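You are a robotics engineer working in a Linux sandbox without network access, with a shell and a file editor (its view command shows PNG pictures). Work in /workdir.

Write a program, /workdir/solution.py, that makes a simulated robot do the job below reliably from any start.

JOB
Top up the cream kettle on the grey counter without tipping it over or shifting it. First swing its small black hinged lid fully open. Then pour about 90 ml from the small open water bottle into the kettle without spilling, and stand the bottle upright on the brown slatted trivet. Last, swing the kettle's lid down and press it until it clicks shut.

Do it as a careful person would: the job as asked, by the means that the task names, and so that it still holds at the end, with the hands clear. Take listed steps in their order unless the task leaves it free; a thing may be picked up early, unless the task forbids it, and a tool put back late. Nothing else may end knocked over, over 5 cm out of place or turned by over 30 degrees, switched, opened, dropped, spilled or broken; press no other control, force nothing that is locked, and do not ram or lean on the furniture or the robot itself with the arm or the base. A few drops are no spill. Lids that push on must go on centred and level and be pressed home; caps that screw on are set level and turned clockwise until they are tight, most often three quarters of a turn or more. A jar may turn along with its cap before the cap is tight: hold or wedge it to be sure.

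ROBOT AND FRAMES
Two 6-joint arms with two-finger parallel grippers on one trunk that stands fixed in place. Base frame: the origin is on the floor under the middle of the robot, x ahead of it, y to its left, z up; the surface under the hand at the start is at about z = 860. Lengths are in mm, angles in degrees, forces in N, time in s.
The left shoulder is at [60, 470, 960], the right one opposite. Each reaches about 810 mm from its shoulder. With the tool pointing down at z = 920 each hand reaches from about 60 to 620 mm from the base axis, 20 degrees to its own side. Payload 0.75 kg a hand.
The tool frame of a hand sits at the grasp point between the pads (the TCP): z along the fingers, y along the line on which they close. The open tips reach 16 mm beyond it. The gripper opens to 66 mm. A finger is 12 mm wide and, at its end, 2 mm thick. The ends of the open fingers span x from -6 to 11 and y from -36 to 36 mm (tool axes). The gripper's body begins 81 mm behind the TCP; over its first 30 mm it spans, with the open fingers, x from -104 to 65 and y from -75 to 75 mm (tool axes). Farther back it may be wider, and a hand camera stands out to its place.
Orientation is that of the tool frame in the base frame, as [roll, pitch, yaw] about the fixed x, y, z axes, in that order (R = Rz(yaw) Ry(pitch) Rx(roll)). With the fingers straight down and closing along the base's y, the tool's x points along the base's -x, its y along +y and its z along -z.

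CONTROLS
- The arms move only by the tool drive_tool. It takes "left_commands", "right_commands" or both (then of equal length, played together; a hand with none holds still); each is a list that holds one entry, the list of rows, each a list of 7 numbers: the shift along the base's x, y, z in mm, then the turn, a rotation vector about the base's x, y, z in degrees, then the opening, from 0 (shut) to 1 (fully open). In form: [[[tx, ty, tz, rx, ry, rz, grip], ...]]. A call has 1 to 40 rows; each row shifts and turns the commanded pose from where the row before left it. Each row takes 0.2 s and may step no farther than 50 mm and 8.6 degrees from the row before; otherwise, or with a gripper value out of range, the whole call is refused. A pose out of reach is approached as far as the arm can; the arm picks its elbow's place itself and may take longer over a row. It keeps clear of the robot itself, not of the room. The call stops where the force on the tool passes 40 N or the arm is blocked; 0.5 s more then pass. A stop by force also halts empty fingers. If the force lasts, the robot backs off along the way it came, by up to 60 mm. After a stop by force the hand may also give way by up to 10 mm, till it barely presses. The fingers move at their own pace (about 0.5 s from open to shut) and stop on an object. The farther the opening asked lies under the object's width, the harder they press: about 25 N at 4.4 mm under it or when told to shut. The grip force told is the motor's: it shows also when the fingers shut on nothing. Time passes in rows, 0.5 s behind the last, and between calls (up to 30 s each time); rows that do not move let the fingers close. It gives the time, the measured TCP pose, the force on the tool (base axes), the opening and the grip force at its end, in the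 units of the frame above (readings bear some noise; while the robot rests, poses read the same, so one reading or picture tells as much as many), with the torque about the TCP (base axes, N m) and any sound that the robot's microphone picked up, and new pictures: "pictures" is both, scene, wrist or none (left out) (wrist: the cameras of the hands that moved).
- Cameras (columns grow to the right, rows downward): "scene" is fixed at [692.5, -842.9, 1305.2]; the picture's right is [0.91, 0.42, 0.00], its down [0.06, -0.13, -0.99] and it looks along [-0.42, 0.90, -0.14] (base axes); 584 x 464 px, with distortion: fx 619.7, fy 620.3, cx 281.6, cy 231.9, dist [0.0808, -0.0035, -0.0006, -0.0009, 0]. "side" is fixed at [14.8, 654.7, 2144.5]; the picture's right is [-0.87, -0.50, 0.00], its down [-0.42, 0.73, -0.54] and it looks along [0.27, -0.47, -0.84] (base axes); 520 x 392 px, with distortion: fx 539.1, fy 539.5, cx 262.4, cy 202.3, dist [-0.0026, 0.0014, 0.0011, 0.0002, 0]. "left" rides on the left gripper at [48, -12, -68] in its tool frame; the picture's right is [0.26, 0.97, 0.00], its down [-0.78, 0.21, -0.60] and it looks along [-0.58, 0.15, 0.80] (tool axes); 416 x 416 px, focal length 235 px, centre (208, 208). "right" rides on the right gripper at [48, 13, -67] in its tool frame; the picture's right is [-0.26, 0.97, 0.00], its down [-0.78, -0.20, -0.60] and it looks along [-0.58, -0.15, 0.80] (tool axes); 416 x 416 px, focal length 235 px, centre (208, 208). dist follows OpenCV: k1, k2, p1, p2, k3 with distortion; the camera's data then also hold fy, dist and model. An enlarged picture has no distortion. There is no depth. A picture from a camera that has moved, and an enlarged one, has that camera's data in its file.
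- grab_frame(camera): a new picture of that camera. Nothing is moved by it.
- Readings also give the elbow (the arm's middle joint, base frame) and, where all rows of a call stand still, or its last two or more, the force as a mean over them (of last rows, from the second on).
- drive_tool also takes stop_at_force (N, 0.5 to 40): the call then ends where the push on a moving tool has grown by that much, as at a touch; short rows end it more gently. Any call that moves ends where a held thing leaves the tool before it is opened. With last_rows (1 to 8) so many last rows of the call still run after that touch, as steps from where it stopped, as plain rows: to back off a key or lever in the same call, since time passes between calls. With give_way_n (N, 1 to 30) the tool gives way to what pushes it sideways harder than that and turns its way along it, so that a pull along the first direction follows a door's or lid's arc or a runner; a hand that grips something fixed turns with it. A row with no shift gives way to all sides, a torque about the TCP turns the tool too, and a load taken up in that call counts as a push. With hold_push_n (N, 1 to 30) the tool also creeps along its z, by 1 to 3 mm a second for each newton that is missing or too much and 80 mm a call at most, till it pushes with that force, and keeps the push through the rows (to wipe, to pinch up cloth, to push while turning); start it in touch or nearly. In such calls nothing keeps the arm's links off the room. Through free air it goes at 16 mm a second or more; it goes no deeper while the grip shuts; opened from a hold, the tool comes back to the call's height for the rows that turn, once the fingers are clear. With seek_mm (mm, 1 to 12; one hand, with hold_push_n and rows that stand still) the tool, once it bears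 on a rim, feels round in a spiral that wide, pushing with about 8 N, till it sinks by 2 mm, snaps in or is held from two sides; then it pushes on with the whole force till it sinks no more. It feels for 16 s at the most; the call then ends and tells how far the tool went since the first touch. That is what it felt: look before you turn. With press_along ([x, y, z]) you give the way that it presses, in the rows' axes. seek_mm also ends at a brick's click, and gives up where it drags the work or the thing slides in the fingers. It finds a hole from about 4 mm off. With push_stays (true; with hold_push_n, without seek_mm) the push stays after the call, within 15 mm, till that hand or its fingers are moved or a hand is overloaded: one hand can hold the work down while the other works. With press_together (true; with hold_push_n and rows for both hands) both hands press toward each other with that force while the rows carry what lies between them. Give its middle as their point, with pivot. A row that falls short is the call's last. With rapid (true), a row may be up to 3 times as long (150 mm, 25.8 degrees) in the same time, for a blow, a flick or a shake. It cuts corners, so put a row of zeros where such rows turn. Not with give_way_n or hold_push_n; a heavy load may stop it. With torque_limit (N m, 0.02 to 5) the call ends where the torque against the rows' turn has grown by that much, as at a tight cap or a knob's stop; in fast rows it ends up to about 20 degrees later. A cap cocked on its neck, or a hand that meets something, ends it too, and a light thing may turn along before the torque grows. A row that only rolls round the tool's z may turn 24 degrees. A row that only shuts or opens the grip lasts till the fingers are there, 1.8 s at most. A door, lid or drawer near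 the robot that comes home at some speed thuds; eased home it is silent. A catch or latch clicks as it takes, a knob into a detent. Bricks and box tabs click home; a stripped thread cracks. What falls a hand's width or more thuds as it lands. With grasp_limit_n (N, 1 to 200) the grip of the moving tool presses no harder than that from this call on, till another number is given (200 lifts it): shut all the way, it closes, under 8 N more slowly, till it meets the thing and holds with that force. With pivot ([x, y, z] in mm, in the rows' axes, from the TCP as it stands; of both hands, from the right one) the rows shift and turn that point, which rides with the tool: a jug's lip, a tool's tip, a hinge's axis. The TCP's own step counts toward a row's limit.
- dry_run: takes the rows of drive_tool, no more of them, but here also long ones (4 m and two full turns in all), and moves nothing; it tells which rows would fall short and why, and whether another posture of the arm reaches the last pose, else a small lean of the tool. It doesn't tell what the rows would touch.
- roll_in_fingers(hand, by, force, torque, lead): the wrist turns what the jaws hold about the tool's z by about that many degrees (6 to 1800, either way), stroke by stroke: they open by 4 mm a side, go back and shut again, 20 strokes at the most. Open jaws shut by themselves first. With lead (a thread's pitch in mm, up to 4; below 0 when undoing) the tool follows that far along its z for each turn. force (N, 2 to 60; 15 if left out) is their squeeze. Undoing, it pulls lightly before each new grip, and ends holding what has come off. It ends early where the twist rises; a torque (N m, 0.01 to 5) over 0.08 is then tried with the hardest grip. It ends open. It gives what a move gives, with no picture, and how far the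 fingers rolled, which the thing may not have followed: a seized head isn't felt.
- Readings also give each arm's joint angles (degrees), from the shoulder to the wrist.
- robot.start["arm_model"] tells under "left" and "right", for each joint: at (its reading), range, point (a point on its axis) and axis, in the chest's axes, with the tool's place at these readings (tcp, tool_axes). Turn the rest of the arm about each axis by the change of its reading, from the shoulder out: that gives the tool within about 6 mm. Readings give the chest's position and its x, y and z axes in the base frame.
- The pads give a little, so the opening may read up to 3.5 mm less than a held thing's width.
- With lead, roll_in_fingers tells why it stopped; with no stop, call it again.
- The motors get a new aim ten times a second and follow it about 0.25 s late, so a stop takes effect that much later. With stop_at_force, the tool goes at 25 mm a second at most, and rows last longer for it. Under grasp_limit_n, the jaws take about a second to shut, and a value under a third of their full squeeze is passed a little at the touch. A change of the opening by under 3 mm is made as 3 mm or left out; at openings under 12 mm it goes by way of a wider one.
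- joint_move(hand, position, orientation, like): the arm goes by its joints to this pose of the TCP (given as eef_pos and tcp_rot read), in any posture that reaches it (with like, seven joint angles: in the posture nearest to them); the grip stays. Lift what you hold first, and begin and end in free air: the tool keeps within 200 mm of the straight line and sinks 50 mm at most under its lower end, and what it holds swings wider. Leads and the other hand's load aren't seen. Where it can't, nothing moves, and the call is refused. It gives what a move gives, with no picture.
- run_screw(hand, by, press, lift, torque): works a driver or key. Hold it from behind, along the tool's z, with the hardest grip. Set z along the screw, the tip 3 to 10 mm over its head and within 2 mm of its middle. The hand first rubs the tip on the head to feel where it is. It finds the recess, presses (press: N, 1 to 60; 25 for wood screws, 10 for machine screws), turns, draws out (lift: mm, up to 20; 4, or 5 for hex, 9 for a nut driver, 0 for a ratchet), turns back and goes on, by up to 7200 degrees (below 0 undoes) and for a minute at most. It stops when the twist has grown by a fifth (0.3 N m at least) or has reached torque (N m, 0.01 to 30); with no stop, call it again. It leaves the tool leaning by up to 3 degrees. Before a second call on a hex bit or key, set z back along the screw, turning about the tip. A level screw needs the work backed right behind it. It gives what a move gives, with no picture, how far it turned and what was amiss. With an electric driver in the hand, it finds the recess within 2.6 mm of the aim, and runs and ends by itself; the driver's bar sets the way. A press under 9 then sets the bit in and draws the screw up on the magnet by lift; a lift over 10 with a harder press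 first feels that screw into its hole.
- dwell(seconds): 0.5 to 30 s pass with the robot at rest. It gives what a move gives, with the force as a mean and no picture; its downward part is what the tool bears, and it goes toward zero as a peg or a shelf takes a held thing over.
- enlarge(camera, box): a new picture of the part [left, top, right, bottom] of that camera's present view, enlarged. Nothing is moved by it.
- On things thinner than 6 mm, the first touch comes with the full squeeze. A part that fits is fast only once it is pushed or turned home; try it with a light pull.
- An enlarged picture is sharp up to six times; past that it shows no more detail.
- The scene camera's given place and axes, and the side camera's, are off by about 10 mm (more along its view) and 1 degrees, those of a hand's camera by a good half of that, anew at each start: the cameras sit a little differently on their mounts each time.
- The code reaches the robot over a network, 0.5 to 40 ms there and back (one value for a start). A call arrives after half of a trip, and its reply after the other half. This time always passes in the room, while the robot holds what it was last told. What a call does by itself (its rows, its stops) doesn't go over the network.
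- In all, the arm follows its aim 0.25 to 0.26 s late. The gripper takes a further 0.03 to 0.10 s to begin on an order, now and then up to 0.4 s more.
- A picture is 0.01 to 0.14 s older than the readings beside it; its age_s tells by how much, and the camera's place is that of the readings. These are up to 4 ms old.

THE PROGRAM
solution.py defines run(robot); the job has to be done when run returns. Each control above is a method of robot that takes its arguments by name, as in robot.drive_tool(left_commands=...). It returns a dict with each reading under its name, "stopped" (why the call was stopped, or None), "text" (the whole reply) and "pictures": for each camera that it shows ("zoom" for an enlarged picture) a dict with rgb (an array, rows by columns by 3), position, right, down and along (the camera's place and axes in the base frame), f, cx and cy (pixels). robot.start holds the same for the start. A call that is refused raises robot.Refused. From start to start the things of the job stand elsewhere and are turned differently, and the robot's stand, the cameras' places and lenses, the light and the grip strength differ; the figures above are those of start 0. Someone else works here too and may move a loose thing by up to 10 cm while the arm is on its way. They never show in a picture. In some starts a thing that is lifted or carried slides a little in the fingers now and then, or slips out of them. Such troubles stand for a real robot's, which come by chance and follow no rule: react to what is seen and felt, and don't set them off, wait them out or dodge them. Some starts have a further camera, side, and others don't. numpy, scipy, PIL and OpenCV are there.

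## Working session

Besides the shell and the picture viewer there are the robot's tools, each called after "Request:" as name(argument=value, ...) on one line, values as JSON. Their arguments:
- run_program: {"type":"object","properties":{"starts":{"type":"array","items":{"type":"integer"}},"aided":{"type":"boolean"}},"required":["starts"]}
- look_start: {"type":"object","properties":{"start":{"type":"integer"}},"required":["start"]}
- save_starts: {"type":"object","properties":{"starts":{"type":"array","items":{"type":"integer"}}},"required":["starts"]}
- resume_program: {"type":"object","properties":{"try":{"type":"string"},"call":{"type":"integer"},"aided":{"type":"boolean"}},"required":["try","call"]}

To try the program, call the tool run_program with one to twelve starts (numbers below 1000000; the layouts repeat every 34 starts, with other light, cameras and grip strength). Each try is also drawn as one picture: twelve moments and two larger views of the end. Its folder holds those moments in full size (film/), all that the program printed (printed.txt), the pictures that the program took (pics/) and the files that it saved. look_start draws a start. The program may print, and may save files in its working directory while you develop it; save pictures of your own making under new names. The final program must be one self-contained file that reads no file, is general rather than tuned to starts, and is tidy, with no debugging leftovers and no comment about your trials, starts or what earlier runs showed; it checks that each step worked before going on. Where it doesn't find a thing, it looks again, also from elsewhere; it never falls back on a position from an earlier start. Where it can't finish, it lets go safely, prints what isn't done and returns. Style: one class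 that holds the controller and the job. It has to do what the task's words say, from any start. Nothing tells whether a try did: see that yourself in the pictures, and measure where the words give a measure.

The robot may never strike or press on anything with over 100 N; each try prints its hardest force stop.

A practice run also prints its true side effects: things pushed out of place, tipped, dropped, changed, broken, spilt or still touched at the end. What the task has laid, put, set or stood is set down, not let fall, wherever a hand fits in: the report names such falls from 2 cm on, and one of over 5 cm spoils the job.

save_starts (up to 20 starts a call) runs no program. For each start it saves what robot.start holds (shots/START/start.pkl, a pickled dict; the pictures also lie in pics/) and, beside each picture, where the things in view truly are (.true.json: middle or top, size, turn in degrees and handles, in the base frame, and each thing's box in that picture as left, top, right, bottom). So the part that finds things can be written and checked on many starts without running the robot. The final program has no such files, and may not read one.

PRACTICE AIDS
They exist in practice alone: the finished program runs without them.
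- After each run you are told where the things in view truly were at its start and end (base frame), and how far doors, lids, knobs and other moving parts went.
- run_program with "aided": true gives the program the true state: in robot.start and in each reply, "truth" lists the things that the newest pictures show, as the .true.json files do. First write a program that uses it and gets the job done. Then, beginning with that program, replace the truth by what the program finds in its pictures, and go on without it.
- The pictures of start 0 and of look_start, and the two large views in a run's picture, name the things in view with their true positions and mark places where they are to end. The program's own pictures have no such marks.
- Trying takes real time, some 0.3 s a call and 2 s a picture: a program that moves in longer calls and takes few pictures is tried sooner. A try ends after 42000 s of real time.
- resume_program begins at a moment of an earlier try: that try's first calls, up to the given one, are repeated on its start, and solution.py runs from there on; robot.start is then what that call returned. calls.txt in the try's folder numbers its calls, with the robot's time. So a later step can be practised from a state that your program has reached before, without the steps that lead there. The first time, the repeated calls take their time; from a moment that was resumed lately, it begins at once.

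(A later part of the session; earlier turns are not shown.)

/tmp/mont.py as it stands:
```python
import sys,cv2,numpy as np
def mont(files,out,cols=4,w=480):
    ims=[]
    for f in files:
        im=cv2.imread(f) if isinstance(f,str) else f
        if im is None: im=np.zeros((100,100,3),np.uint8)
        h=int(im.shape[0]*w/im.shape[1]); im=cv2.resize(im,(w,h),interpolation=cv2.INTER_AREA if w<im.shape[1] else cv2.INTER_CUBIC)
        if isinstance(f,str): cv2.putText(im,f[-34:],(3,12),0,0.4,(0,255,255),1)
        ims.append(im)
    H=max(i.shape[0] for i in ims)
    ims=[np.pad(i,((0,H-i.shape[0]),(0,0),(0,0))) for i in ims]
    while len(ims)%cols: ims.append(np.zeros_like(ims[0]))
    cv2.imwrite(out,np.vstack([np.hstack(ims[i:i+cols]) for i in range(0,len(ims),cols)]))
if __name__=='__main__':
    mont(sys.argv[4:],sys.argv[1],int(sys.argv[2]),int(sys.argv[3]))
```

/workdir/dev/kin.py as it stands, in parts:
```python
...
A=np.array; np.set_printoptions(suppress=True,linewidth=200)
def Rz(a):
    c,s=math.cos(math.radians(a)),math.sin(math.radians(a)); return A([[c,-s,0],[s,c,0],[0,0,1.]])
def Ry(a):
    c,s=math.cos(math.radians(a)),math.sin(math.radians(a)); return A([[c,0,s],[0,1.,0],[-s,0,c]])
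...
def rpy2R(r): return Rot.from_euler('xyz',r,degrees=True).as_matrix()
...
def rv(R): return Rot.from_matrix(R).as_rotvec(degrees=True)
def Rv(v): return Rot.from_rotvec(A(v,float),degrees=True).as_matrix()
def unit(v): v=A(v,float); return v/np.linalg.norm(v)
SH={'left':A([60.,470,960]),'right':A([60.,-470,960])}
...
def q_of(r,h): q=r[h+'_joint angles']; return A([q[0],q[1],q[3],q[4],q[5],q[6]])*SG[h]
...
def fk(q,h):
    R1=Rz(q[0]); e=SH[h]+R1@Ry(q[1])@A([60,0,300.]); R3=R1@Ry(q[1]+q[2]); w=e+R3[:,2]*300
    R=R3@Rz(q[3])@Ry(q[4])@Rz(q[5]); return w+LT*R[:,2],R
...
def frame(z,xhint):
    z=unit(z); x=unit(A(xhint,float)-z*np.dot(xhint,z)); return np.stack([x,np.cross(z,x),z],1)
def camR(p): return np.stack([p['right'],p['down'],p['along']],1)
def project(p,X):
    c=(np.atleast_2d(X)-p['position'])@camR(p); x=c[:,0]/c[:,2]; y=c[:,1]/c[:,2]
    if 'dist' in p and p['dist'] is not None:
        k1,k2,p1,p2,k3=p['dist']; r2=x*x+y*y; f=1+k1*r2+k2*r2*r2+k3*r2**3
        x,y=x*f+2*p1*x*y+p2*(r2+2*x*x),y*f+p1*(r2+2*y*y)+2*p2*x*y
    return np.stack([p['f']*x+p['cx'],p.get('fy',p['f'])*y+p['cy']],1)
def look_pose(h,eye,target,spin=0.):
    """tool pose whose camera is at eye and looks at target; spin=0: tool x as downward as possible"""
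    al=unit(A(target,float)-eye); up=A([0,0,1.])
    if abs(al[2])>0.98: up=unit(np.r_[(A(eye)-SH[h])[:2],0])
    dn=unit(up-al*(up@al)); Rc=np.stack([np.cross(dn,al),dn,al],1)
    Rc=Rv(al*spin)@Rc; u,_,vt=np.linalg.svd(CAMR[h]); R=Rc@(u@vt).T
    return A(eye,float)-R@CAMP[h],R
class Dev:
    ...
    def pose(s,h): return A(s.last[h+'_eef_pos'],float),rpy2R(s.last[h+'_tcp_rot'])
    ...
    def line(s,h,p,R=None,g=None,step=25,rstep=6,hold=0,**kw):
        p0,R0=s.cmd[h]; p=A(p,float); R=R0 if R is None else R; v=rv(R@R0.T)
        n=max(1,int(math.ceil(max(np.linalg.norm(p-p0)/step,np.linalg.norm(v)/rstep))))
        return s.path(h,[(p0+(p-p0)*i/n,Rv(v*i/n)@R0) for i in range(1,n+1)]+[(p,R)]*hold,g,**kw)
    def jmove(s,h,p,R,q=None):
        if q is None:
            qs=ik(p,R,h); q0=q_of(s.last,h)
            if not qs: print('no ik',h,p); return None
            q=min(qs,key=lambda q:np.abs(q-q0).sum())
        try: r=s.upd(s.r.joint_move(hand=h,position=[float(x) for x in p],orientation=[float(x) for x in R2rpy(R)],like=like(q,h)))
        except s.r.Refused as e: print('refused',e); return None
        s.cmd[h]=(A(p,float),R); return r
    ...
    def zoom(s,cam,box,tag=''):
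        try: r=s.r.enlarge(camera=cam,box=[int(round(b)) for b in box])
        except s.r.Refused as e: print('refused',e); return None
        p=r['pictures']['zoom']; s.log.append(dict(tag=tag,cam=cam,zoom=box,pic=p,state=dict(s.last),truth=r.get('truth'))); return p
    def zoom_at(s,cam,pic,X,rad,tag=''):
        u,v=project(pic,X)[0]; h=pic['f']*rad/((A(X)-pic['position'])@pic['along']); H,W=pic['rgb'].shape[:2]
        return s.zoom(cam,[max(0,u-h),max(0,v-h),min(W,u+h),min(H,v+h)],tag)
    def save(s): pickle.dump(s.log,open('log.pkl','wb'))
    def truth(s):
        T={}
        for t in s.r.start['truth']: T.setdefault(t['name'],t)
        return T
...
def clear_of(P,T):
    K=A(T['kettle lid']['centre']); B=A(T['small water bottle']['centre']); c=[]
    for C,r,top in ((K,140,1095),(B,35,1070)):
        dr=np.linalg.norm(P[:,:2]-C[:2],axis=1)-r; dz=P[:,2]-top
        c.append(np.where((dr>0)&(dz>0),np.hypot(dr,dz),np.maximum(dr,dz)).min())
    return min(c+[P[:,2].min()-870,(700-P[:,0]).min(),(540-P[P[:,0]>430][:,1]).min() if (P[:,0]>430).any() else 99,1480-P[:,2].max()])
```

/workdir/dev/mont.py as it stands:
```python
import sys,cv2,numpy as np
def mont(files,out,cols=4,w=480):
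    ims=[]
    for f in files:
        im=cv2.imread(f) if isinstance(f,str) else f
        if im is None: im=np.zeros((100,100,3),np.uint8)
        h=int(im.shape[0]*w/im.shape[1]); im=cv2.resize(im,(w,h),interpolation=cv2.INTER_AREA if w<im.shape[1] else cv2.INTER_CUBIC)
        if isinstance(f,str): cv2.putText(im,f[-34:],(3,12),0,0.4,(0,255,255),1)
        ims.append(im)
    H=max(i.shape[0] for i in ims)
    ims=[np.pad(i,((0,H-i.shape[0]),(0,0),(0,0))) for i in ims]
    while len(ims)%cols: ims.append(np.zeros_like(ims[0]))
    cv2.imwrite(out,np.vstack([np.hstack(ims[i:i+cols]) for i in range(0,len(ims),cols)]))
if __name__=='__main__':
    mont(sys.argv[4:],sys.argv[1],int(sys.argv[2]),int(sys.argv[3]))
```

View /tmp/a.png

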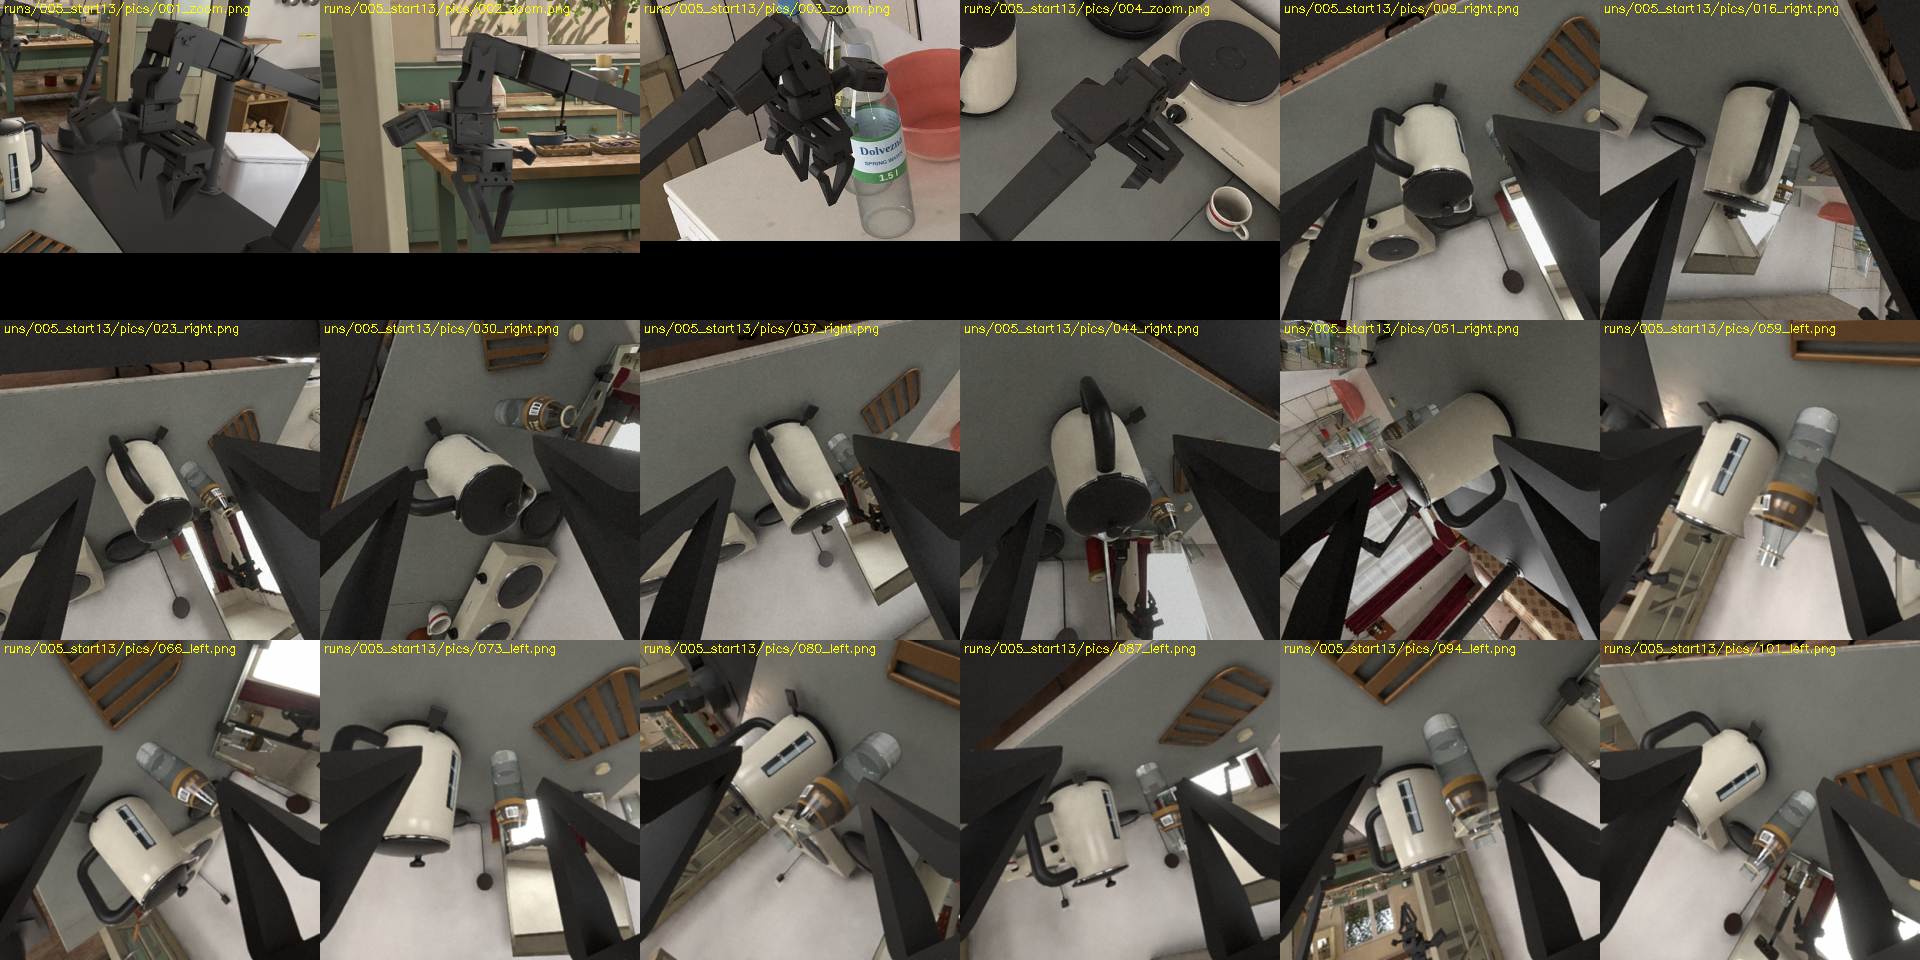

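```bash
cd /workdir/dev; cat > trk.py <<'E'
from kin import *
from scipy.optimize import least_squares
LIGHT,DARK,ORANGE,RIDGE=0,1,2,3
def units(v): return v/np.maximum(np.linalg.norm(v,axis=-1,keepdims=True),1e-9)
def edge(P,T,O,eye,kind,vis=True):
    M=units(np.cross(T,P-eye)); M=M*np.where((M*O).sum(1)<0,-1,1)[:,None]
    return P,M,np.full(len(P),kind),np.ones(len(P),bool)&vis
def ring(r,z,a): return np.stack([r*np.cos(a),r*np.sin(a),z+0*a],1)
def circle(r,z,slope,eye,kind,up,n=40,facing=0.12,a=None,c=0):
    a=np.arange(n)*2*np.pi/n if a is None else a
    P=ring(r,z,a)+c; N=units(ring(1,-slope,a))
    return edge(P,ring(1,0,a+np.pi/2),ring(slope,1,a)*up,eye,kind,(N*units(eye-P)).sum(1)>facing)
def flank(r,z,slope,eye,kind,c=np.zeros(3)):
    e=eye-c; d=math.hypot(e[0],e[1]); az=math.atan2(e[1],e[0]); k=(r+slope*(e[2]-z))/d
    ph=np.arccos(np.clip(k,-1,1)); a=np.r_[az+ph,az-ph]; r,z,slope,k=[np.r_[x,x] for x in (r,z,slope+0*r,k)]
    return ring(r,z,a)+c,units(ring(1,-slope,a)),np.full(len(a),kind),np.abs(k)<0.95
def join(parts): return [np.concatenate(x) for x in zip(*parts)]
KP=dict(r0=78.,z0=14.,r1=60.,z1=192.,bul=1.,rb=78.,zb=1.,rl=58.,zl=199.,hr=11.,h1z=178.,h2x=126.,h3x=129.,h4z=46.,h3z=55.,h2z=178.,hc=36.,hc2=34.,kx=-16.,kz=223.,kr=11.5,kh=5.,wz0=22.,wz1=150.,wa=-90.,ww=12.,sx=-80.,sz=194.,sr=5.)
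def kettle(eye,p=KP):
    def rad(z):
        s=(z-p['z0'])/(p['z1']-p['z0']); return p['r0']+(p['r1']-p['r0'])*s+4*p['bul']*s*(1-s)
    sl=lambda z:rad(z+.5)-rad(z-.5)
    z=np.linspace(24,164,24); parts=[flank(rad(z),z,sl(z),eye,LIGHT)]
    parts.append(circle(p['r0'],p['z0'],-.08,eye,LIGHT,-1,60,0.05))
    parts.append(circle(p['rb'],p['zb'],0,eye,DARK,-1,60,0.05))
    a=np.radians(np.linspace(-125,125,44))
    parts.append(circle(p['r1'],p['z1'],-.1,eye,LIGHT,1,a=a,facing=0.05))
    P=ring(p['rl'],p['zl'],a); v=units(eye-P); out=ring(1,0,a)
    parts.append(edge(P,ring(1,0,a+np.pi/2),out,eye,DARK,(v[:,2]>0.3)&((v*out).sum(1)<0)))
    def bez(a,b,c,n):
        t=np.linspace(0,1,n,endpoint=False)[:,None]; return (1-t)**2*a+2*t*(1-t)*b+t*t*c
    c0,c1,c2,c3=A([66,p['h1z']]),A([p['h2x'],p['h2z']]),A([p['h3x'],p['h3z']]),A([82,p['h4z']])
    u01,u12,u23=unit(c1-c0),unit(c2-c1),unit(c3-c2); k=[c0,c1-p['hc']*u01,c1+p['hc']*u12,c2-p['hc2']*u12,c2+p['hc2']*u23,c3]
    C=np.vstack([np.linspace(k[0],k[1],4,endpoint=False),bez(k[1],c1,k[2],9),np.linspace(k[2],k[3],9,endpoint=False),bez(k[3],c2,k[4],8),np.linspace(k[4],k[5],3)])
    C=np.stack([C[:,0],0*C[:,0],C[:,1]],1); T=units(np.gradient(C,axis=0)); X=np.cross(T,units(C-eye)); M=units(X)
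    for s in (1,-1): parts.append((C+s*p['hr']*M,s*M,np.full(len(C),DARK),np.linalg.norm(X,axis=1)>0.5))
    c=A([p['kx'],0,p['kz']]); v=unit(eye-c); e1=unit(np.cross(v,[0,0,1.])); e2=np.cross(e1,v); a=np.arange(16)*np.pi/8
    M=np.cos(a)[:,None]*e1+np.sin(a)[:,None]*e2; S=A([p['kr'],p['kr'],p['kh']]); P=c+S*units(S*M)
    Q=P+(P-eye)*((P[:,2]-201)/np.maximum(eye[2]-P[:,2],1))[:,None]
    parts.append((P,M,np.full(16,DARK),(np.hypot(Q[:,0],Q[:,1])>64)&(M[:,2]>-.6)))
    z=np.linspace(p['wz0']+6,p['wz1']-6,12); wa=np.radians(p['wa'])
    for s in (1,-1):
        a=wa+s*p['ww']/rad(z); P=ring(rad(z),z,a)
        parts.append(edge(P,np.gradient(P,axis=0),s*ring(1,0,a+np.pi/2),eye,DARK,(units(ring(1,.1,a))*units(eye-P)).sum(1)>0.3))
    for zz,s in ((p['wz0'],-1),(p['wz1'],1)): parts.append(circle(rad(zz),zz,-.1,eye,DARK,s,a=wa+A([-8,0,8])/rad(zz),facing=.3))
    P,M,kind,vis=join(parts)
    Q=P[:,None]+units(eye-P)[:,None]*np.linspace(8,260,22)[None,:,None]
    hid=((Q[...,2]>0)&(Q[...,2]<200)&(np.hypot(Q[...,0],Q[...,1])<79.5-0.1*Q[...,2]-3)).any(1)
    return P,M,kind,vis&~hid
BP=dict(lz0=116.,lr0=31.3,lz1=127.,lr1=31.3,lz2=157.,lr2=24.6,lz3=160.,lr3=23.5,r138=31.,r145=29.3,r151=27.,gz=192.,gr=14.8,gt=1.5,br=28.,bz=0.5)
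def bottle(eye,p=BP):
    parts=[circle(p['lr0'],p['lz0'],0,eye,ORANGE,-1,48),circle(p['lr1'],p['lz1'],0,eye,ORANGE,1,48),
           circle(p['lr2'],p['lz2'],-.4,eye,ORANGE,-1,36),circle(p['lr3'],p['lz3'],-.4,eye,ORANGE,1,36)]
    z=np.linspace(p['lz0']+1.5,p['lz1']-1.5,6); parts.append(flank(p['lr0']+0*z,z,0*z,eye,ORANGE))
    zz=[p['lz1'],138,145,151,p['lz2']]; rr=[p['lr1'],p['r138'],p['r145'],p['r151'],p['lr2']]; z=np.linspace(130,154,8)
    parts.append(flank(np.interp(z,zz,rr),z,(np.interp(z+2,zz,rr)-np.interp(z-2,zz,rr))/4,eye,DARK))
    a=np.arange(24)*np.pi/12; C=ring(p['gr'],p['gz'],a); T=ring(1,0,a+np.pi/2); X=np.cross(T,units(C-eye)); M=units(X)
    M=M*np.where((M*ring(1,0,a)).sum(1)<0,-1,1)[:,None]
    parts.append((C+p['gt']*M,M,np.full(24,ORANGE),np.linalg.norm(X,axis=1)>.2))
    parts.append(circle(p['br'],p['bz'],0,eye,RIDGE,-1,36,0.25))
    return join(parts)
FING=A([[0,105],[135,105],[135,160],[0,420]]),A([[275,160],[300,150],[420,190],[420,420],[325,420]])
def finger_mask(pic,hand,xy):
    u=xy[:,0]*235.3*(1 if hand=='left' else -1)+208; v=xy[:,1]*235.3+208
    return ((v>112)&(u<135-np.maximum(v-160,0)*.45))|((v>150+np.maximum(u-300,0)*.35)&(u>265+np.maximum(v-190,0)*.22))
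def feats(rgb):
    f=cv2.GaussianBlur(rgb.astype(np.float32),(0,0),0.7); L=f.mean(2)
    return np.stack([L,-L,1.3*(f[...,0]-f[...,2]),2.5*(cv2.GaussianBlur(L,(0,0),2.)-L)])
def samp(img,uv): return cv2.remap(img,(uv[...,0]-.5).astype(np.float32),(uv[...,1]-.5).astype(np.float32),cv2.INTER_LINEAR,borderMode=cv2.BORDER_REPLICATE)
def to_image(pic,hand,model,R,t):
    P,M,kind,vis=model(-R.T@t); X=P@R.T+t; xy=X[:,:2]/X[:,2:]; N=M@R.T; n=units(N[:,:2]); uv=xy*pic['f']+[pic['cx'],pic['cy']]; H,W=pic['rgb'].shape[:2]
    vis=vis&(X[:,2]>20)&(uv>3).all(1)&(uv<[W-3,H-3]).all(1)
    if hand: vis&=~finger_mask(pic,hand,xy)
    return P,X,uv,n,kind,vis
def response(F,uv,n,kind,offs,w=1.):
    out=np.zeros((len(uv),len(offs)),np.float32); G=uv[:,None]+offs[None,:,None]*n[:,None]
    for k in np.unique(kind):
        m=kind==k
        out[m]=samp(F[k],G[m]) if k==RIDGE else samp(F[k],G[m]-w*n[m,None])-samp(F[k],G[m]+w*n[m,None])
    return out
def shift_search(pic,hand,F,model,R,t,rng=30,step=2):
    P,X,uv,n,kind,vis=to_image(pic,hand,model,R,t); vis&=kind!=RIDGE; uv,n,kind=uv[vis],n[vis],kind[vis]
    if len(uv)<20: return 0,R,t
    s=np.arange(-rng,rng+.1,step); D=np.stack(np.meshgrid(s,s),-1).reshape(-1,2); sc=np.zeros(len(D))
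    for k in np.unique(kind):
        m=kind==k; G=uv[m][:,None]+D[None]; Fk=cv2.GaussianBlur(F[k],(0,0),1.2)
        sc+=np.tanh((samp(Fk,G-2*n[m,None])-samp(Fk,G+2*n[m,None]))/25).sum(0)
    i=sc.argmax(); c=(uv.mean(0)-[pic['cx'],pic['cy']])/pic['f']; a=unit(np.r_[c,1]); b=unit(np.r_[c+D[i]/pic['f'],1]); Q=Rv(np.degrees(np.cross(a,b)))
    return sc[i]/len(uv),Q@R,Q@t
def track(pic,hand,F,model,R,t,ranges=(8,8,5,5,3,3,2,2),centre=A([0,0,110.]),sig=(4.,30.)):
    R0,c0=R.copy(),R@centre+t; W0=np.diag([1/np.radians(sig[0])**2]*3+[1/sig[1]**2]*3)
    for rng in ranges:
        P,X,uv,n,kind,vis=to_image(pic,hand,model,R,t); idx=np.flatnonzero(vis)
        if len(idx)<15: return None
        P,X,uv,n,kind=P[vis],X[vis],uv[vis],n[vis],kind[vis]
        offs=np.arange(-rng-.5,rng+.6,.5); r=response(F,uv,n,kind,offs); mid=r[:,1:-1]
        pk=(mid>=r[:,:-2])&(mid>r[:,2:])&(mid>3); s=np.where(pk,np.sqrt(np.maximum(mid,0))*np.exp(-.5*(offs[1:-1]/rng)**2),0); j=s.argmax(1)+1; i=np.arange(len(j))
        a,b,c=r[i,j-1],r[i,j],r[i,j+1]; d=offs[j]+.25*(a-c)/np.minimum(a-2*b+c,-1e-6); w0=np.where(s.max(1)>0,np.minimum(b/15,1),0); d=np.where(w0>0,d,0)
        cc=R@centre+t; xy=X[:,:2]/X[:,2:]; g=pic['f']/X[:,2:]*np.c_[n,-(n*xy).sum(1)]; J=np.c_[np.cross(X-cc,g),g]
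        e0=np.r_[np.radians(rv(R@R0.T)),cc-c0]; x=np.zeros(6); k=max(.5,rng/4)
        for _ in range(5):
            e=d-J@x; w=w0/(1+(e/k)**2)**2; H=J.T@(J*w[:,None])/4/k**2; x=np.linalg.solve(H+W0,J.T@(w*d)/4/k**2-W0@e0)
        Q=Rv(np.degrees(x[:3])); R=Q@R; t=cc+x[3:]-R@centre
    e=d-J@x
    return dict(R=R,t=t,H=H,q=float((w0*(np.abs(e)<1)).mean()),n=len(d),idx=idx,tgt=uv+d[:,None]*n,nrm=n,w=w0,e=e,kind=kind)
def draw(pic,hand,model,R,t,s=2,im=None):
    if im is None: im=cv2.resize(pic['rgb'][:,:,::-1],None,fx=s,fy=s,interpolation=cv2.INTER_CUBIC)
    P,X,uv,n,kind,vis=to_image(pic,hand,model,R,t)
    for p,k in zip(uv[vis],kind[vis]): cv2.circle(im,(int((p[0]*s-.5)*16),int((p[1]*s-.5)*16)),18,[(0,0,255),(0,255,0),(255,0,0),(255,0,255)][k],-1,cv2.LINE_AA,4)
    return im
def truth_poses(truth):
    T={}
    for t in truth: T.setdefault(t['name'],t)
    o={}
    if 'kettle lid' in T and 'kettle' in T: o['k']=(Rz(T['kettle']['yaw']),A([*T['kettle lid']['centre'][:2],860.]))
    if 'small water bottle' in T: o['b']=(np.eye(3),A([*T['small water bottle']['centre'][:2],860.]))
    return o
def in_cam(pic,Ro,to):
    u,_,vt=np.linalg.svd(camR(pic)); Rc=u@vt; return Rc.T@Ro,Rc.T@(to-pic['position'])
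E
cat > f1.py <<'E'
from trk import *
from mont import mont
out=[];ims=[]
for run,st in (('005_start13',13),('005_start0',0)):
    L=pickle.load(open(f'../runs/{run}/log.pkl','rb')); O=truth_poses(sum([l['truth'] for l in L],[]))
    for i,l in enumerate(L):
        if l['tag']!='cal': continue
        pic=l['pic']; F=feats(pic['rgb']); h=l['cam']; im=None; Q=np.eye(3)
        for nm,model in (('k',kettle),('b',bottle)):
            R,t=in_cam(pic,*O[nm]); best=max((shift_search(pic,h,F,model,Rz(a)@R,Rz(a)@t) for a in (-4,0,4)),key=lambda x:x[0])
            r=track(pic,h,F,model,*best[1:])
            if r and r['n']>50:
                out.append(dict(run=run,i=i,nm=nm,r=r,h=h,pic=pic,state=l['state'],O=O[nm],qcmd=l['qcmd'],qprev=l['qprev'])); im=draw(pic,h,model,r['R'],r['t'],im=im)
                cv2.putText(im,'%s %.2f'%(nm,r['q']),(10,30 if nm=='k' else 60),0,1,(0,255,255),2)
        if im is not None: ims.append(im)
pickle.dump(out,open('/tmp/f1.pkl','wb'))
print(np.round([o['r']['q'] for o in out if o['nm']=='k'],2)); print(np.round([o['r']['q'] for o in out if o['nm']=='b'],2))
mont([i[100:750,100:750] for i in ims[1::14]],'/tmp/a.png',3,650)
E
time python3 f1.py
```

```text
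[0.54 0.68 0.83 0.83 0.85 0.65 0.8  0.8  0.63 0.58 0.64 0.63 0.56 0.8  0.61 0.68 0.71 0.84 0.65 0.63 0.8  0.67 0.59 0.63 0.63 0.55 0.63 0.58 0.7  0.55 0.6  0.57 0.57 0.65 0.57 0.51 0.54 0.6  0.5
 0.41 0.65 0.59 0.56 0.73 0.85 0.8  0.82 0.86 0.91 0.71 0.98 0.67 0.78 0.8  0.89 0.92 0.88 0.89 0.53 0.94 0.88 0.79 0.89 0.91 0.73 0.78 0.72 0.69 0.61 0.67 0.65 0.66 0.72 0.68 0.8  0.59 0.55 0.77
 0.57 0.46 0.74 0.46 0.72 0.73 0.59 0.6  0.71 0.73]
[0.43 0.62 0.52 0.58 0.65 0.26 0.73 0.53 0.66 0.26 0.58 0.48 0.47 0.63 0.25 0.51 0.21 0.5  0.72 0.65 0.69 0.65 0.63 0.67 0.59 0.63 0.64 0.63 0.64 0.78 0.67 0.71 0.67 0.73 0.66 0.94 0.55 0.22 0.36
 0.64 0.68 0.69 0.36 0.66 0.8  0.14 0.63 0.36 0.6  0.62 0.52 0.49 0.16 0.31 0.45 0.76 0.78 0.75 0.8  0.67 0.58 0.64 0.88 0.6  0.78 0.77 0.8  0.69 0.75 0.67 0.68]
real	0m7.981s
user	0m7.493s
sys	0m0.624s
```

View /tmp/a.png

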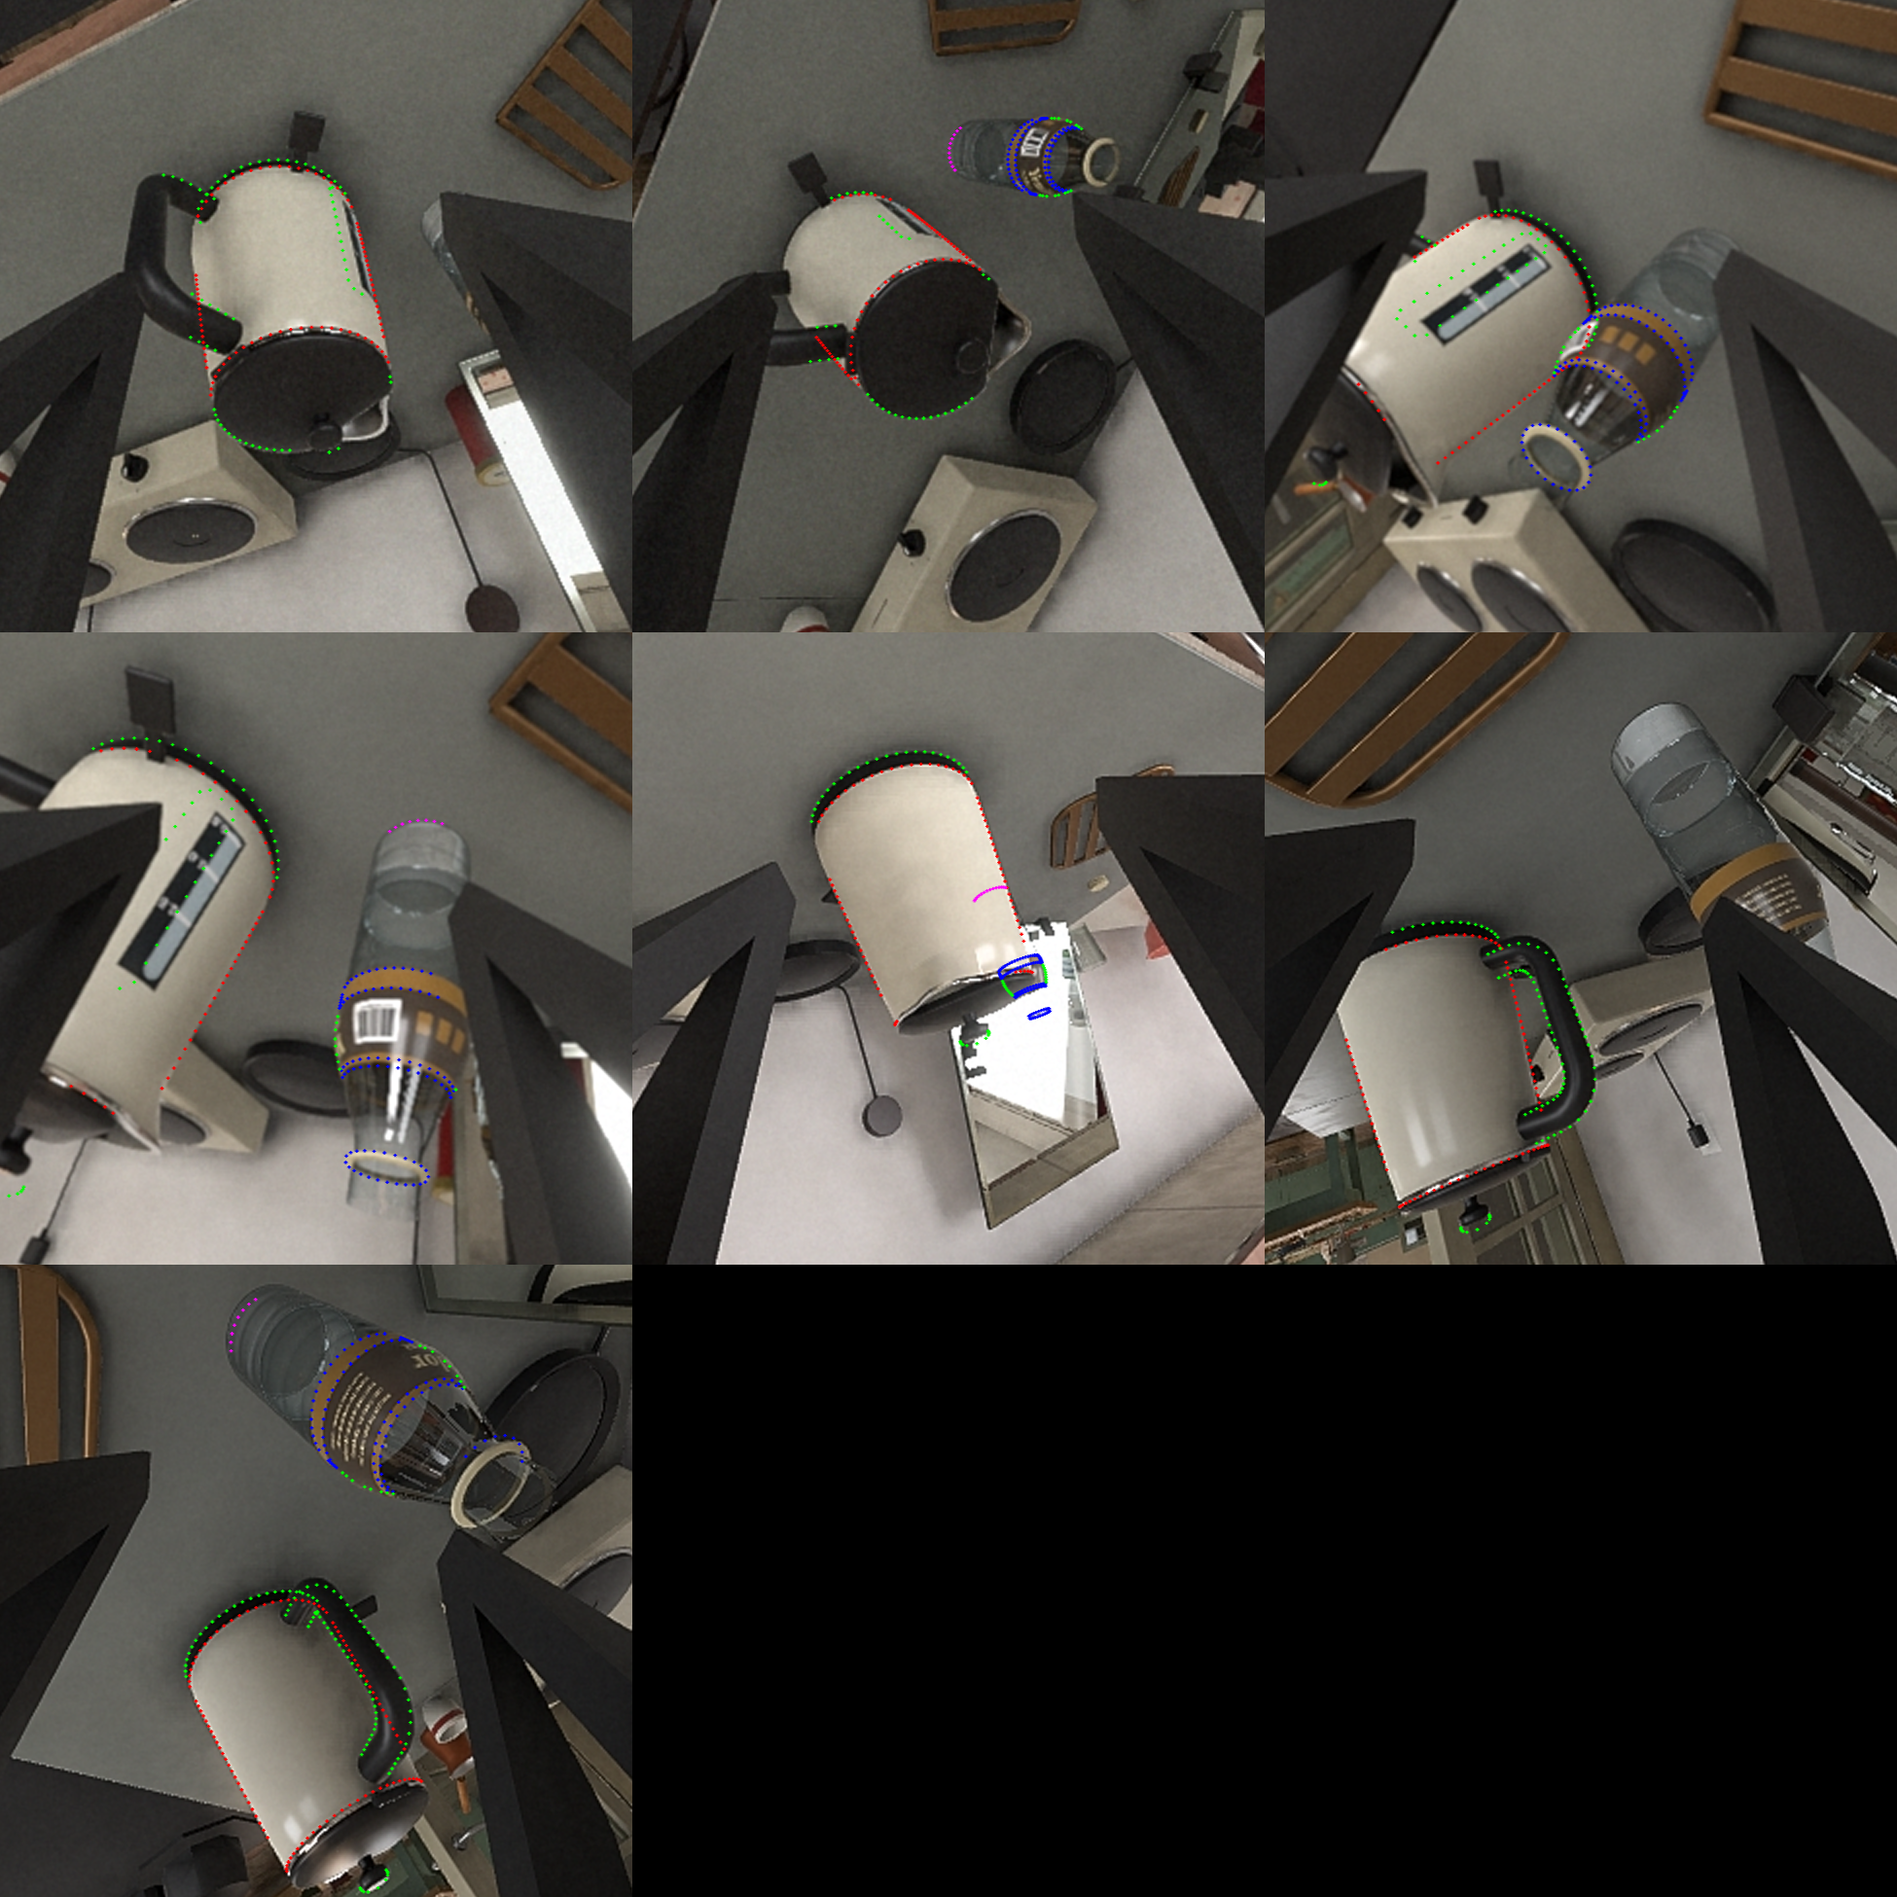

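```bash
cd /workdir/dev; cat > f2.py <<'E'
from trk import *
import trk
out=pickle.load(open('/tmp/f1.pkl','rb'))
KP.update(wa=-101.,wz0=20.,wz1=142.)
views={}
for o in out:
    if o['r']['q']>0.5: views.setdefault((o['run'],o['i']),{})[o['nm']]=o
views=[v for v in views.values() if 'k' in v]
MOD={'k':(kettle,KP),'b':(bottle,BP)}
keys=[('k',k) for k in KP if k not in('sx','sz','sr','kx')]+[('b',k) for k in BP]
P0=A([MOD[n][1][k] for n,k in keys])
for v in views:
    o=v['k']; Ro,to=o['O']; v['Rc']=Ro@o['r']['R'].T; v['pc']=to-v['Rc']@o['r']['t']; v['F']=feats(o['pic']['rgb'])
    if 'b' in v:
        b=v['b']; tb=v['Rc'].T@(b['O'][1]+[0,0,140]-v['pc'])
        if np.linalg.norm(tb-(b['r']['t']+b['r']['R'][:,2]*140))>25: del v['b']
def res(v,Rc,pc,ms):
    e=[]
    for nm,r in ms.items():
        Ro,to=v[nm]['O']; pic=v[nm]['pic']; R,t=Rc.T@Ro,Rc.T@(to-pc)
        X=MOD[nm][0](-R.T@t)[0][r['idx']]@R.T+t; uv=X[:,:2]/X[:,2:]*pic['f']+[pic['cx'],pic['cy']]
        e.append(((uv-r['tgt'])*r['nrm']).sum(1))
    return np.concatenate(e)
for it in range(7):
    S=np.diag(np.full(len(keys),1/9.)); g=-S@(A([MOD[n][1][k] for n,k in keys])-P0); keep=[]; k=[2,1.5,1,.8,.6,.5,.5][it]; allE=[]
    for v in views:
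        ms={}
        for nm in 'kb':
            if nm in v:
                Ro,to=v[nm]['O']; o=v[nm]; r=track(o['pic'],o['h'],v['F'],MOD[nm][0],v['Rc'].T@Ro,v['Rc'].T@(to-v['pc']),ranges=([6,5,4,3,2,2,2][it],))
                if r: ms[nm]=r
        e=res(v,v['Rc'],v['pc'],ms); w=np.concatenate([r['w'] for r in ms.values()])/(1+(e/k)**2)**2/k**2; allE.append(e)
        Jc=np.stack([(res(v,Rv(x[:3])@v['Rc'],v['pc']+x[3:],ms)-e)/.01 for x in np.eye(6)*.01],1); Js=[]
        for n,kk in keys:
            if n not in ms: Js.append(0*e); continue
            MOD[n][1][kk]+=.01; Js.append((res(v,v['Rc'],v['pc'],ms)-e)/.01); MOD[n][1][kk]-=.01
        Js=np.stack(Js,1); Hc=Jc.T@(Jc*w[:,None])+np.eye(6)*.01; B=Jc.T@(Js*w[:,None]); gc=-Jc.T@(w*e); Hi=np.linalg.inv(Hc)
        S+=Js.T@(Js*w[:,None])-B.T@Hi@B; g+=-Js.T@(w*e)-B.T@Hi@gc; keep.append((Hi,B,gc)); v['cov']=Hi
    dx=np.linalg.solve(S,g)
    for (n,kk),x in zip(keys,dx): MOD[n][1][kk]+=x
    for v,(Hi,B,gc) in zip(views,keep):
        x=Hi@(gc-B@dx); v['Rc']=Rv(x[:3])@v['Rc']; v['pc']=v['pc']+x[3:]
    print(it,np.median(np.abs(np.concatenate(allE))),np.abs(dx).max())
print({k:round(float(x),1) for k,x in KP.items()}); print({k:round(float(x),1) for k,x in BP.items()})
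pickle.dump([dict(run=v['k']['run'],h=v['k']['h'],Rc=v['Rc'],pc=v['pc'],cov=v['cov'],both='b' in v,state=v['k']['state'],pic={k:x for k,x in v['k']['pic'].items() if k!='rgb'},qcmd=v['k']['qcmd'],qprev=v['k']['qprev']) for v in views],open('/tmp/f2.pkl','wb'))
E
time python3 f2.py
```

```text
0 0.4770458340644619 3.153410047175167
1 0.39573370665311713 2.0851975587138982
2 0.35320060700178724 1.2046966281248732
3 0.2883205860853172 1.2834551314290454
4 0.21905985474588266 0.8506563492272062
5 0.20639033615589697 1.0495708165928186
6 0.19375427067280335 1.1219385025398019
{'r0': 79.0, 'z0': 14.6, 'r1': 59.8, 'z1': 194.3, 'bul': 1.0, 'rb': 78.3, 'zb': 0.6, 'rl': 58.5, 'zl': 199.3, 'hr': 11.1, 'h1z': 175.8, 'h2x': 121.6, 'h3x': 129.2, 'h4z': 47.3, 'h3z': 47.9, 'h2z': 180.9, 'hc': 35.7, 'hc2': 28.6, 'kx': -16.0, 'kz': 222.4, 'kr': 11.7, 'kh': 3.5, 'wz0': 21.6, 'wz1': 142.2, 'wa': -101.7, 'ww': 12.4, 'sx': -80.0, 'sz': 194.0, 'sr': 5.0}
{'lz0': 116.8, 'lr0': 31.9, 'lz1': 126.9, 'lr1': 30.3, 'lz2': 154.8, 'lr2': 25.8, 'lz3': 159.6, 'lr3': 22.3, 'r138': 30.2, 'r145': 28.7, 'r151': 26.6, 'gz': 191.9, 'gr': 15.6, 'gt': 1.2, 'br': 29.0, 'bz': -0.6}
real	0m51.414s
user	0m51.138s
sys	0m0.279s
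```

```bash
cd /workdir/dev; cat > f3.py <<'E'
from trk import *
V=pickle.load(open('/tmp/f2.pkl','rb'))
def axes(q,h):
    R1=Rz(q[0]); e=SH[h]+R1@Ry(q[1])@A([60,0,300.]); R3=R1@Ry(q[1]+q[2]); w=e+R3[:,2]*300; R4=R3@Rz(q[3]); R5=R4@Ry(q[4])
    return A([[0,0,1.],R1[:,1],R1[:,1],R3[:,2],R4[:,1],R5[:,2]]),A([SH[h],SH[h],e,w,w,w])
def grav(q,h):
    ax,pt=axes(q,h); p,R=fk(q,h); e,w=pt[2],pt[3]
    ms=[(0.8,(SH[h]+e)/2+(e-SH[h])*.18,1),(0.32,e+(w-e)*.35,2),(0.41,e+(w-e)*.75,3),(0.12,w+R[:,2]*45,4),(0.6,w+R[:,2]*100-R[:,0]*12,5)]
    return A([sum(np.cross(c-pt[j],[0,0,-9.81*m])@ax[j] for m,c,k in ms if k>=j) for j in range(6)])/1000
if __name__=='__main__':
  for run in ('005_start13','005_start0'):
    for h in ('right','left'):
        vs=[v for v in V if v['run']==run and v['h']==h]; E=[];J=[];W=[];G=[];Dn=[]
        for v in vs:
            q=q_of(v['state'],h); p,R=A(v['state'][h+'_eef_pos']),rpy2R(v['state'][h+'_tcp_rot']); u,_,vt=np.linalg.svd(camR(v['pic'])); Rc=u@vt; pc=v['pic']['position']
            e=np.r_[rv(v['Rc']@Rc.T),v['pc']-pc]; ax,pt=axes(q,h)
            j=np.vstack([ax.T,np.radians(np.cross(ax,pc-pt)).T]); m=np.block([[R,0*R],[0*R,R]])
            E.append(e);J.append(np.c_[j,m]);W.append(np.linalg.inv(v['cov']*4+np.diag([.15**2]*3+[.7**2]*3)));G.append(j*grav(q,h));Dn.append(j*np.sign(v['qcmd']-v['qprev']))
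        E=A(E); print(run,h,len(vs),'raw rms',np.sqrt((E**2).mean(0)).round(1))
        for name,Js,sg in (('offs+mount',J,[3]*6+[.5]*3+[5]*3),('+grav',[np.c_[a,b] for a,b in zip(J,G)],[3]*6+[.5]*3+[5]*3+[.01,.5,1,3,3,5]),('+dir',[np.c_[a,b,c] for a,b,c in zip(J,G,Dn)],[3]*6+[.5]*3+[5]*3+[.01,.5,1,3,3,5]+[1]*6)):
            w=np.ones(len(vs))
            for _ in range(6):
                H=np.diag(1/A(sg,float)**2)+sum(k*j.T@x@j for j,x,k in zip(Js,W,w)); x=np.linalg.solve(H,sum(k*j.T@x@e for j,x,e,k in zip(Js,W,E,w)))
                r=A([e-j@x for e,j in zip(E,Js)]); c=A([a@b@a for a,b in zip(r,W)]); w=1/(1+c/15)
            print('  ',name,'med res',np.median(np.abs(r),0).round(2),'chi',np.median(c).round(1),'\n      ',x.round(2))
E
python3 f3.py
```

```text
005_start13 right 22 raw rms [1.8 1.2 3.1 8.3 5.9 5.2]
   offs+mount med res [0.2  0.45 0.24 0.84 1.51 2.45] chi 12.6 
       [-0.05 -0.73  1.15  1.11 -1.68 -2.11 -0.3  -0.78 -0.07  5.04  4.96 -4.63]
   +grav med res [0.21 0.4  0.25 1.35 1.11 2.38] chi 11.1 
       [ 0.   -1.32  2.24  1.02 -1.57 -2.11 -0.26 -0.64 -0.08  3.95  5.4  -3.62  0.    0.09 -0.3   0.83 -0.14  4.5 ]
   +dir med res [0.19 0.44 0.22 1.38 1.17 2.74] chi 13.1 
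       [ 0.01 -1.39  2.59  1.03 -1.56 -2.18 -0.26 -0.65 -0.09  3.92  5.34 -3.66  0.    0.12 -0.41  0.8  -0.18  3.03  0.02 -0.04  0.05 -0.   -0.03  0.22]
005_start13 left 21 raw rms [ 1.3  1.8  2.4 10.7  6.2  4.3]
   offs+mount med res [0.32 0.37 0.72 3.55 1.47 1.97] chi 10.5 
       [-0.04 -0.   -0.24 -1.06  0.48 -1.83  0.24 -0.06 -0.03  2.04 -3.19 -3.3 ]
   +grav med res [0.36 0.35 0.68 4.08 1.68 2.08] chi 10.1 
       [-0.03  0.28 -0.11 -1.05  0.88 -1.85  0.19 -0.33 -0.03  2.9  -3.32 -1.77  0.   -0.03 -0.18  0.85  0.61  8.11]
   +dir med res [0.31 0.4  0.56 4.28 1.47 2.05] chi 11.2 
       [-0.03  0.42 -0.01 -1.07  0.9  -1.82  0.17 -0.38 -0.04  3.25 -3.31 -1.82  0.   -0.04 -0.23  0.79  0.82  5.93  0.02  0.02 -0.01 -0.03  0.04  0.17]
005_start0 right 22 raw rms [1.9 2.  4.2 6.6 7.1 5.1]
   offs+mount med res [0.37 0.37 0.3  2.91 2.88 2.13] chi 8.2 
       [-0.64  0.5  -0.53  1.77  0.09 -4.9   0.14  0.38 -0.16 -5.96  0.48 -3.76]
   +grav med res [0.36 0.36 0.29 2.9  2.89 2.29] chi 7.5 
       [-0.63  0.42 -1.52  1.75  0.1  -4.89  0.14  0.39 -0.16 -6.12  0.43 -3.77  0.    0.02  0.29  0.08 -0.01 -2.3 ]
   +dir med res [0.33 0.34 0.29 2.67 2.9  2.17] chi 7.4 
       [-0.67  0.49 -1.63  1.75  0.1  -4.92  0.09  0.4  -0.16 -6.03  0.53 -4.03  0.    0.01  0.31  0.03  0.   -2.12 -0.07  0.03  0.   -0.11 -0.01 -0.  ]
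005_start0 left 20 raw rms [3.3 3.  2.4 9.7 5.  8.5]
   offs+mount med res [0.53 0.47 1.49 8.1  4.46 3.19] chi 21.1 
       [-1.22  0.1   0.16  4.91  0.15 -1.48  0.37  0.07 -0.08  2.84  4.09 -1.02]
   +grav med res [0.47 0.44 1.24 7.15 4.29 2.44] chi 16.5 
       [-1.23  0.57  0.13  4.87  0.38 -1.53  0.27 -0.11 -0.08  3.91  3.94  0.49  0.   -0.07 -0.11  0.46  0.68  6.68]
   +dir med res [0.5  0.44 1.3  7.45 4.66 2.1 ] chi 16.6 
       [-1.2   0.82 -0.71  4.82  0.35 -1.49  0.24 -0.13 -0.08  4.01  3.66  0.31  0.   -0.12  0.15  0.58  0.64  3.94  0.03  0.09 -0.06  0.1   0.03  0.14]
```

```bash
cd /workdir/dev; cat > e3.py <<'E'
def run(robot):
    d=Dev(robot); T=d.truth()
    R=frame([0,0,-1],[-1,0,0])
    for h,y in (('left',200),('right',-400)):
        d.jmove(h,A([430,y,1150.]),R)
        for g in (1,.6,.3,0):
            d.line(h,d.cmd[h][0],g=g,hold=4); d.pic(h,'f'); d.zoom(h,[80,80,336,336],'f')
        d.line(h,d.cmd[h][0],g=1,hold=4)
    d.jmove('right',A([400,-60,1200.]),frame([.6,.8,0],[0,0,-1]))
    tg=d.pose('right')[0]-A([.6,.8,0])*50
    p,R=look_pose('left',tg+A([-.8,.6,0])*260,tg); d.jmove('left',p,R); pc=d.pic('left','o'); d.zoom_at('left',pc,tg,110,'o')
    d.line('right',d.cmd['right'][0],frame([.6,.8,0],[-.8,.6,0])); pc=d.pic('left','o'); d.zoom_at('left',pc,tg,110,'o')
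    d.save()
E
cat kin.py e3.py > ../solution.py
```

```text
(no output)
```

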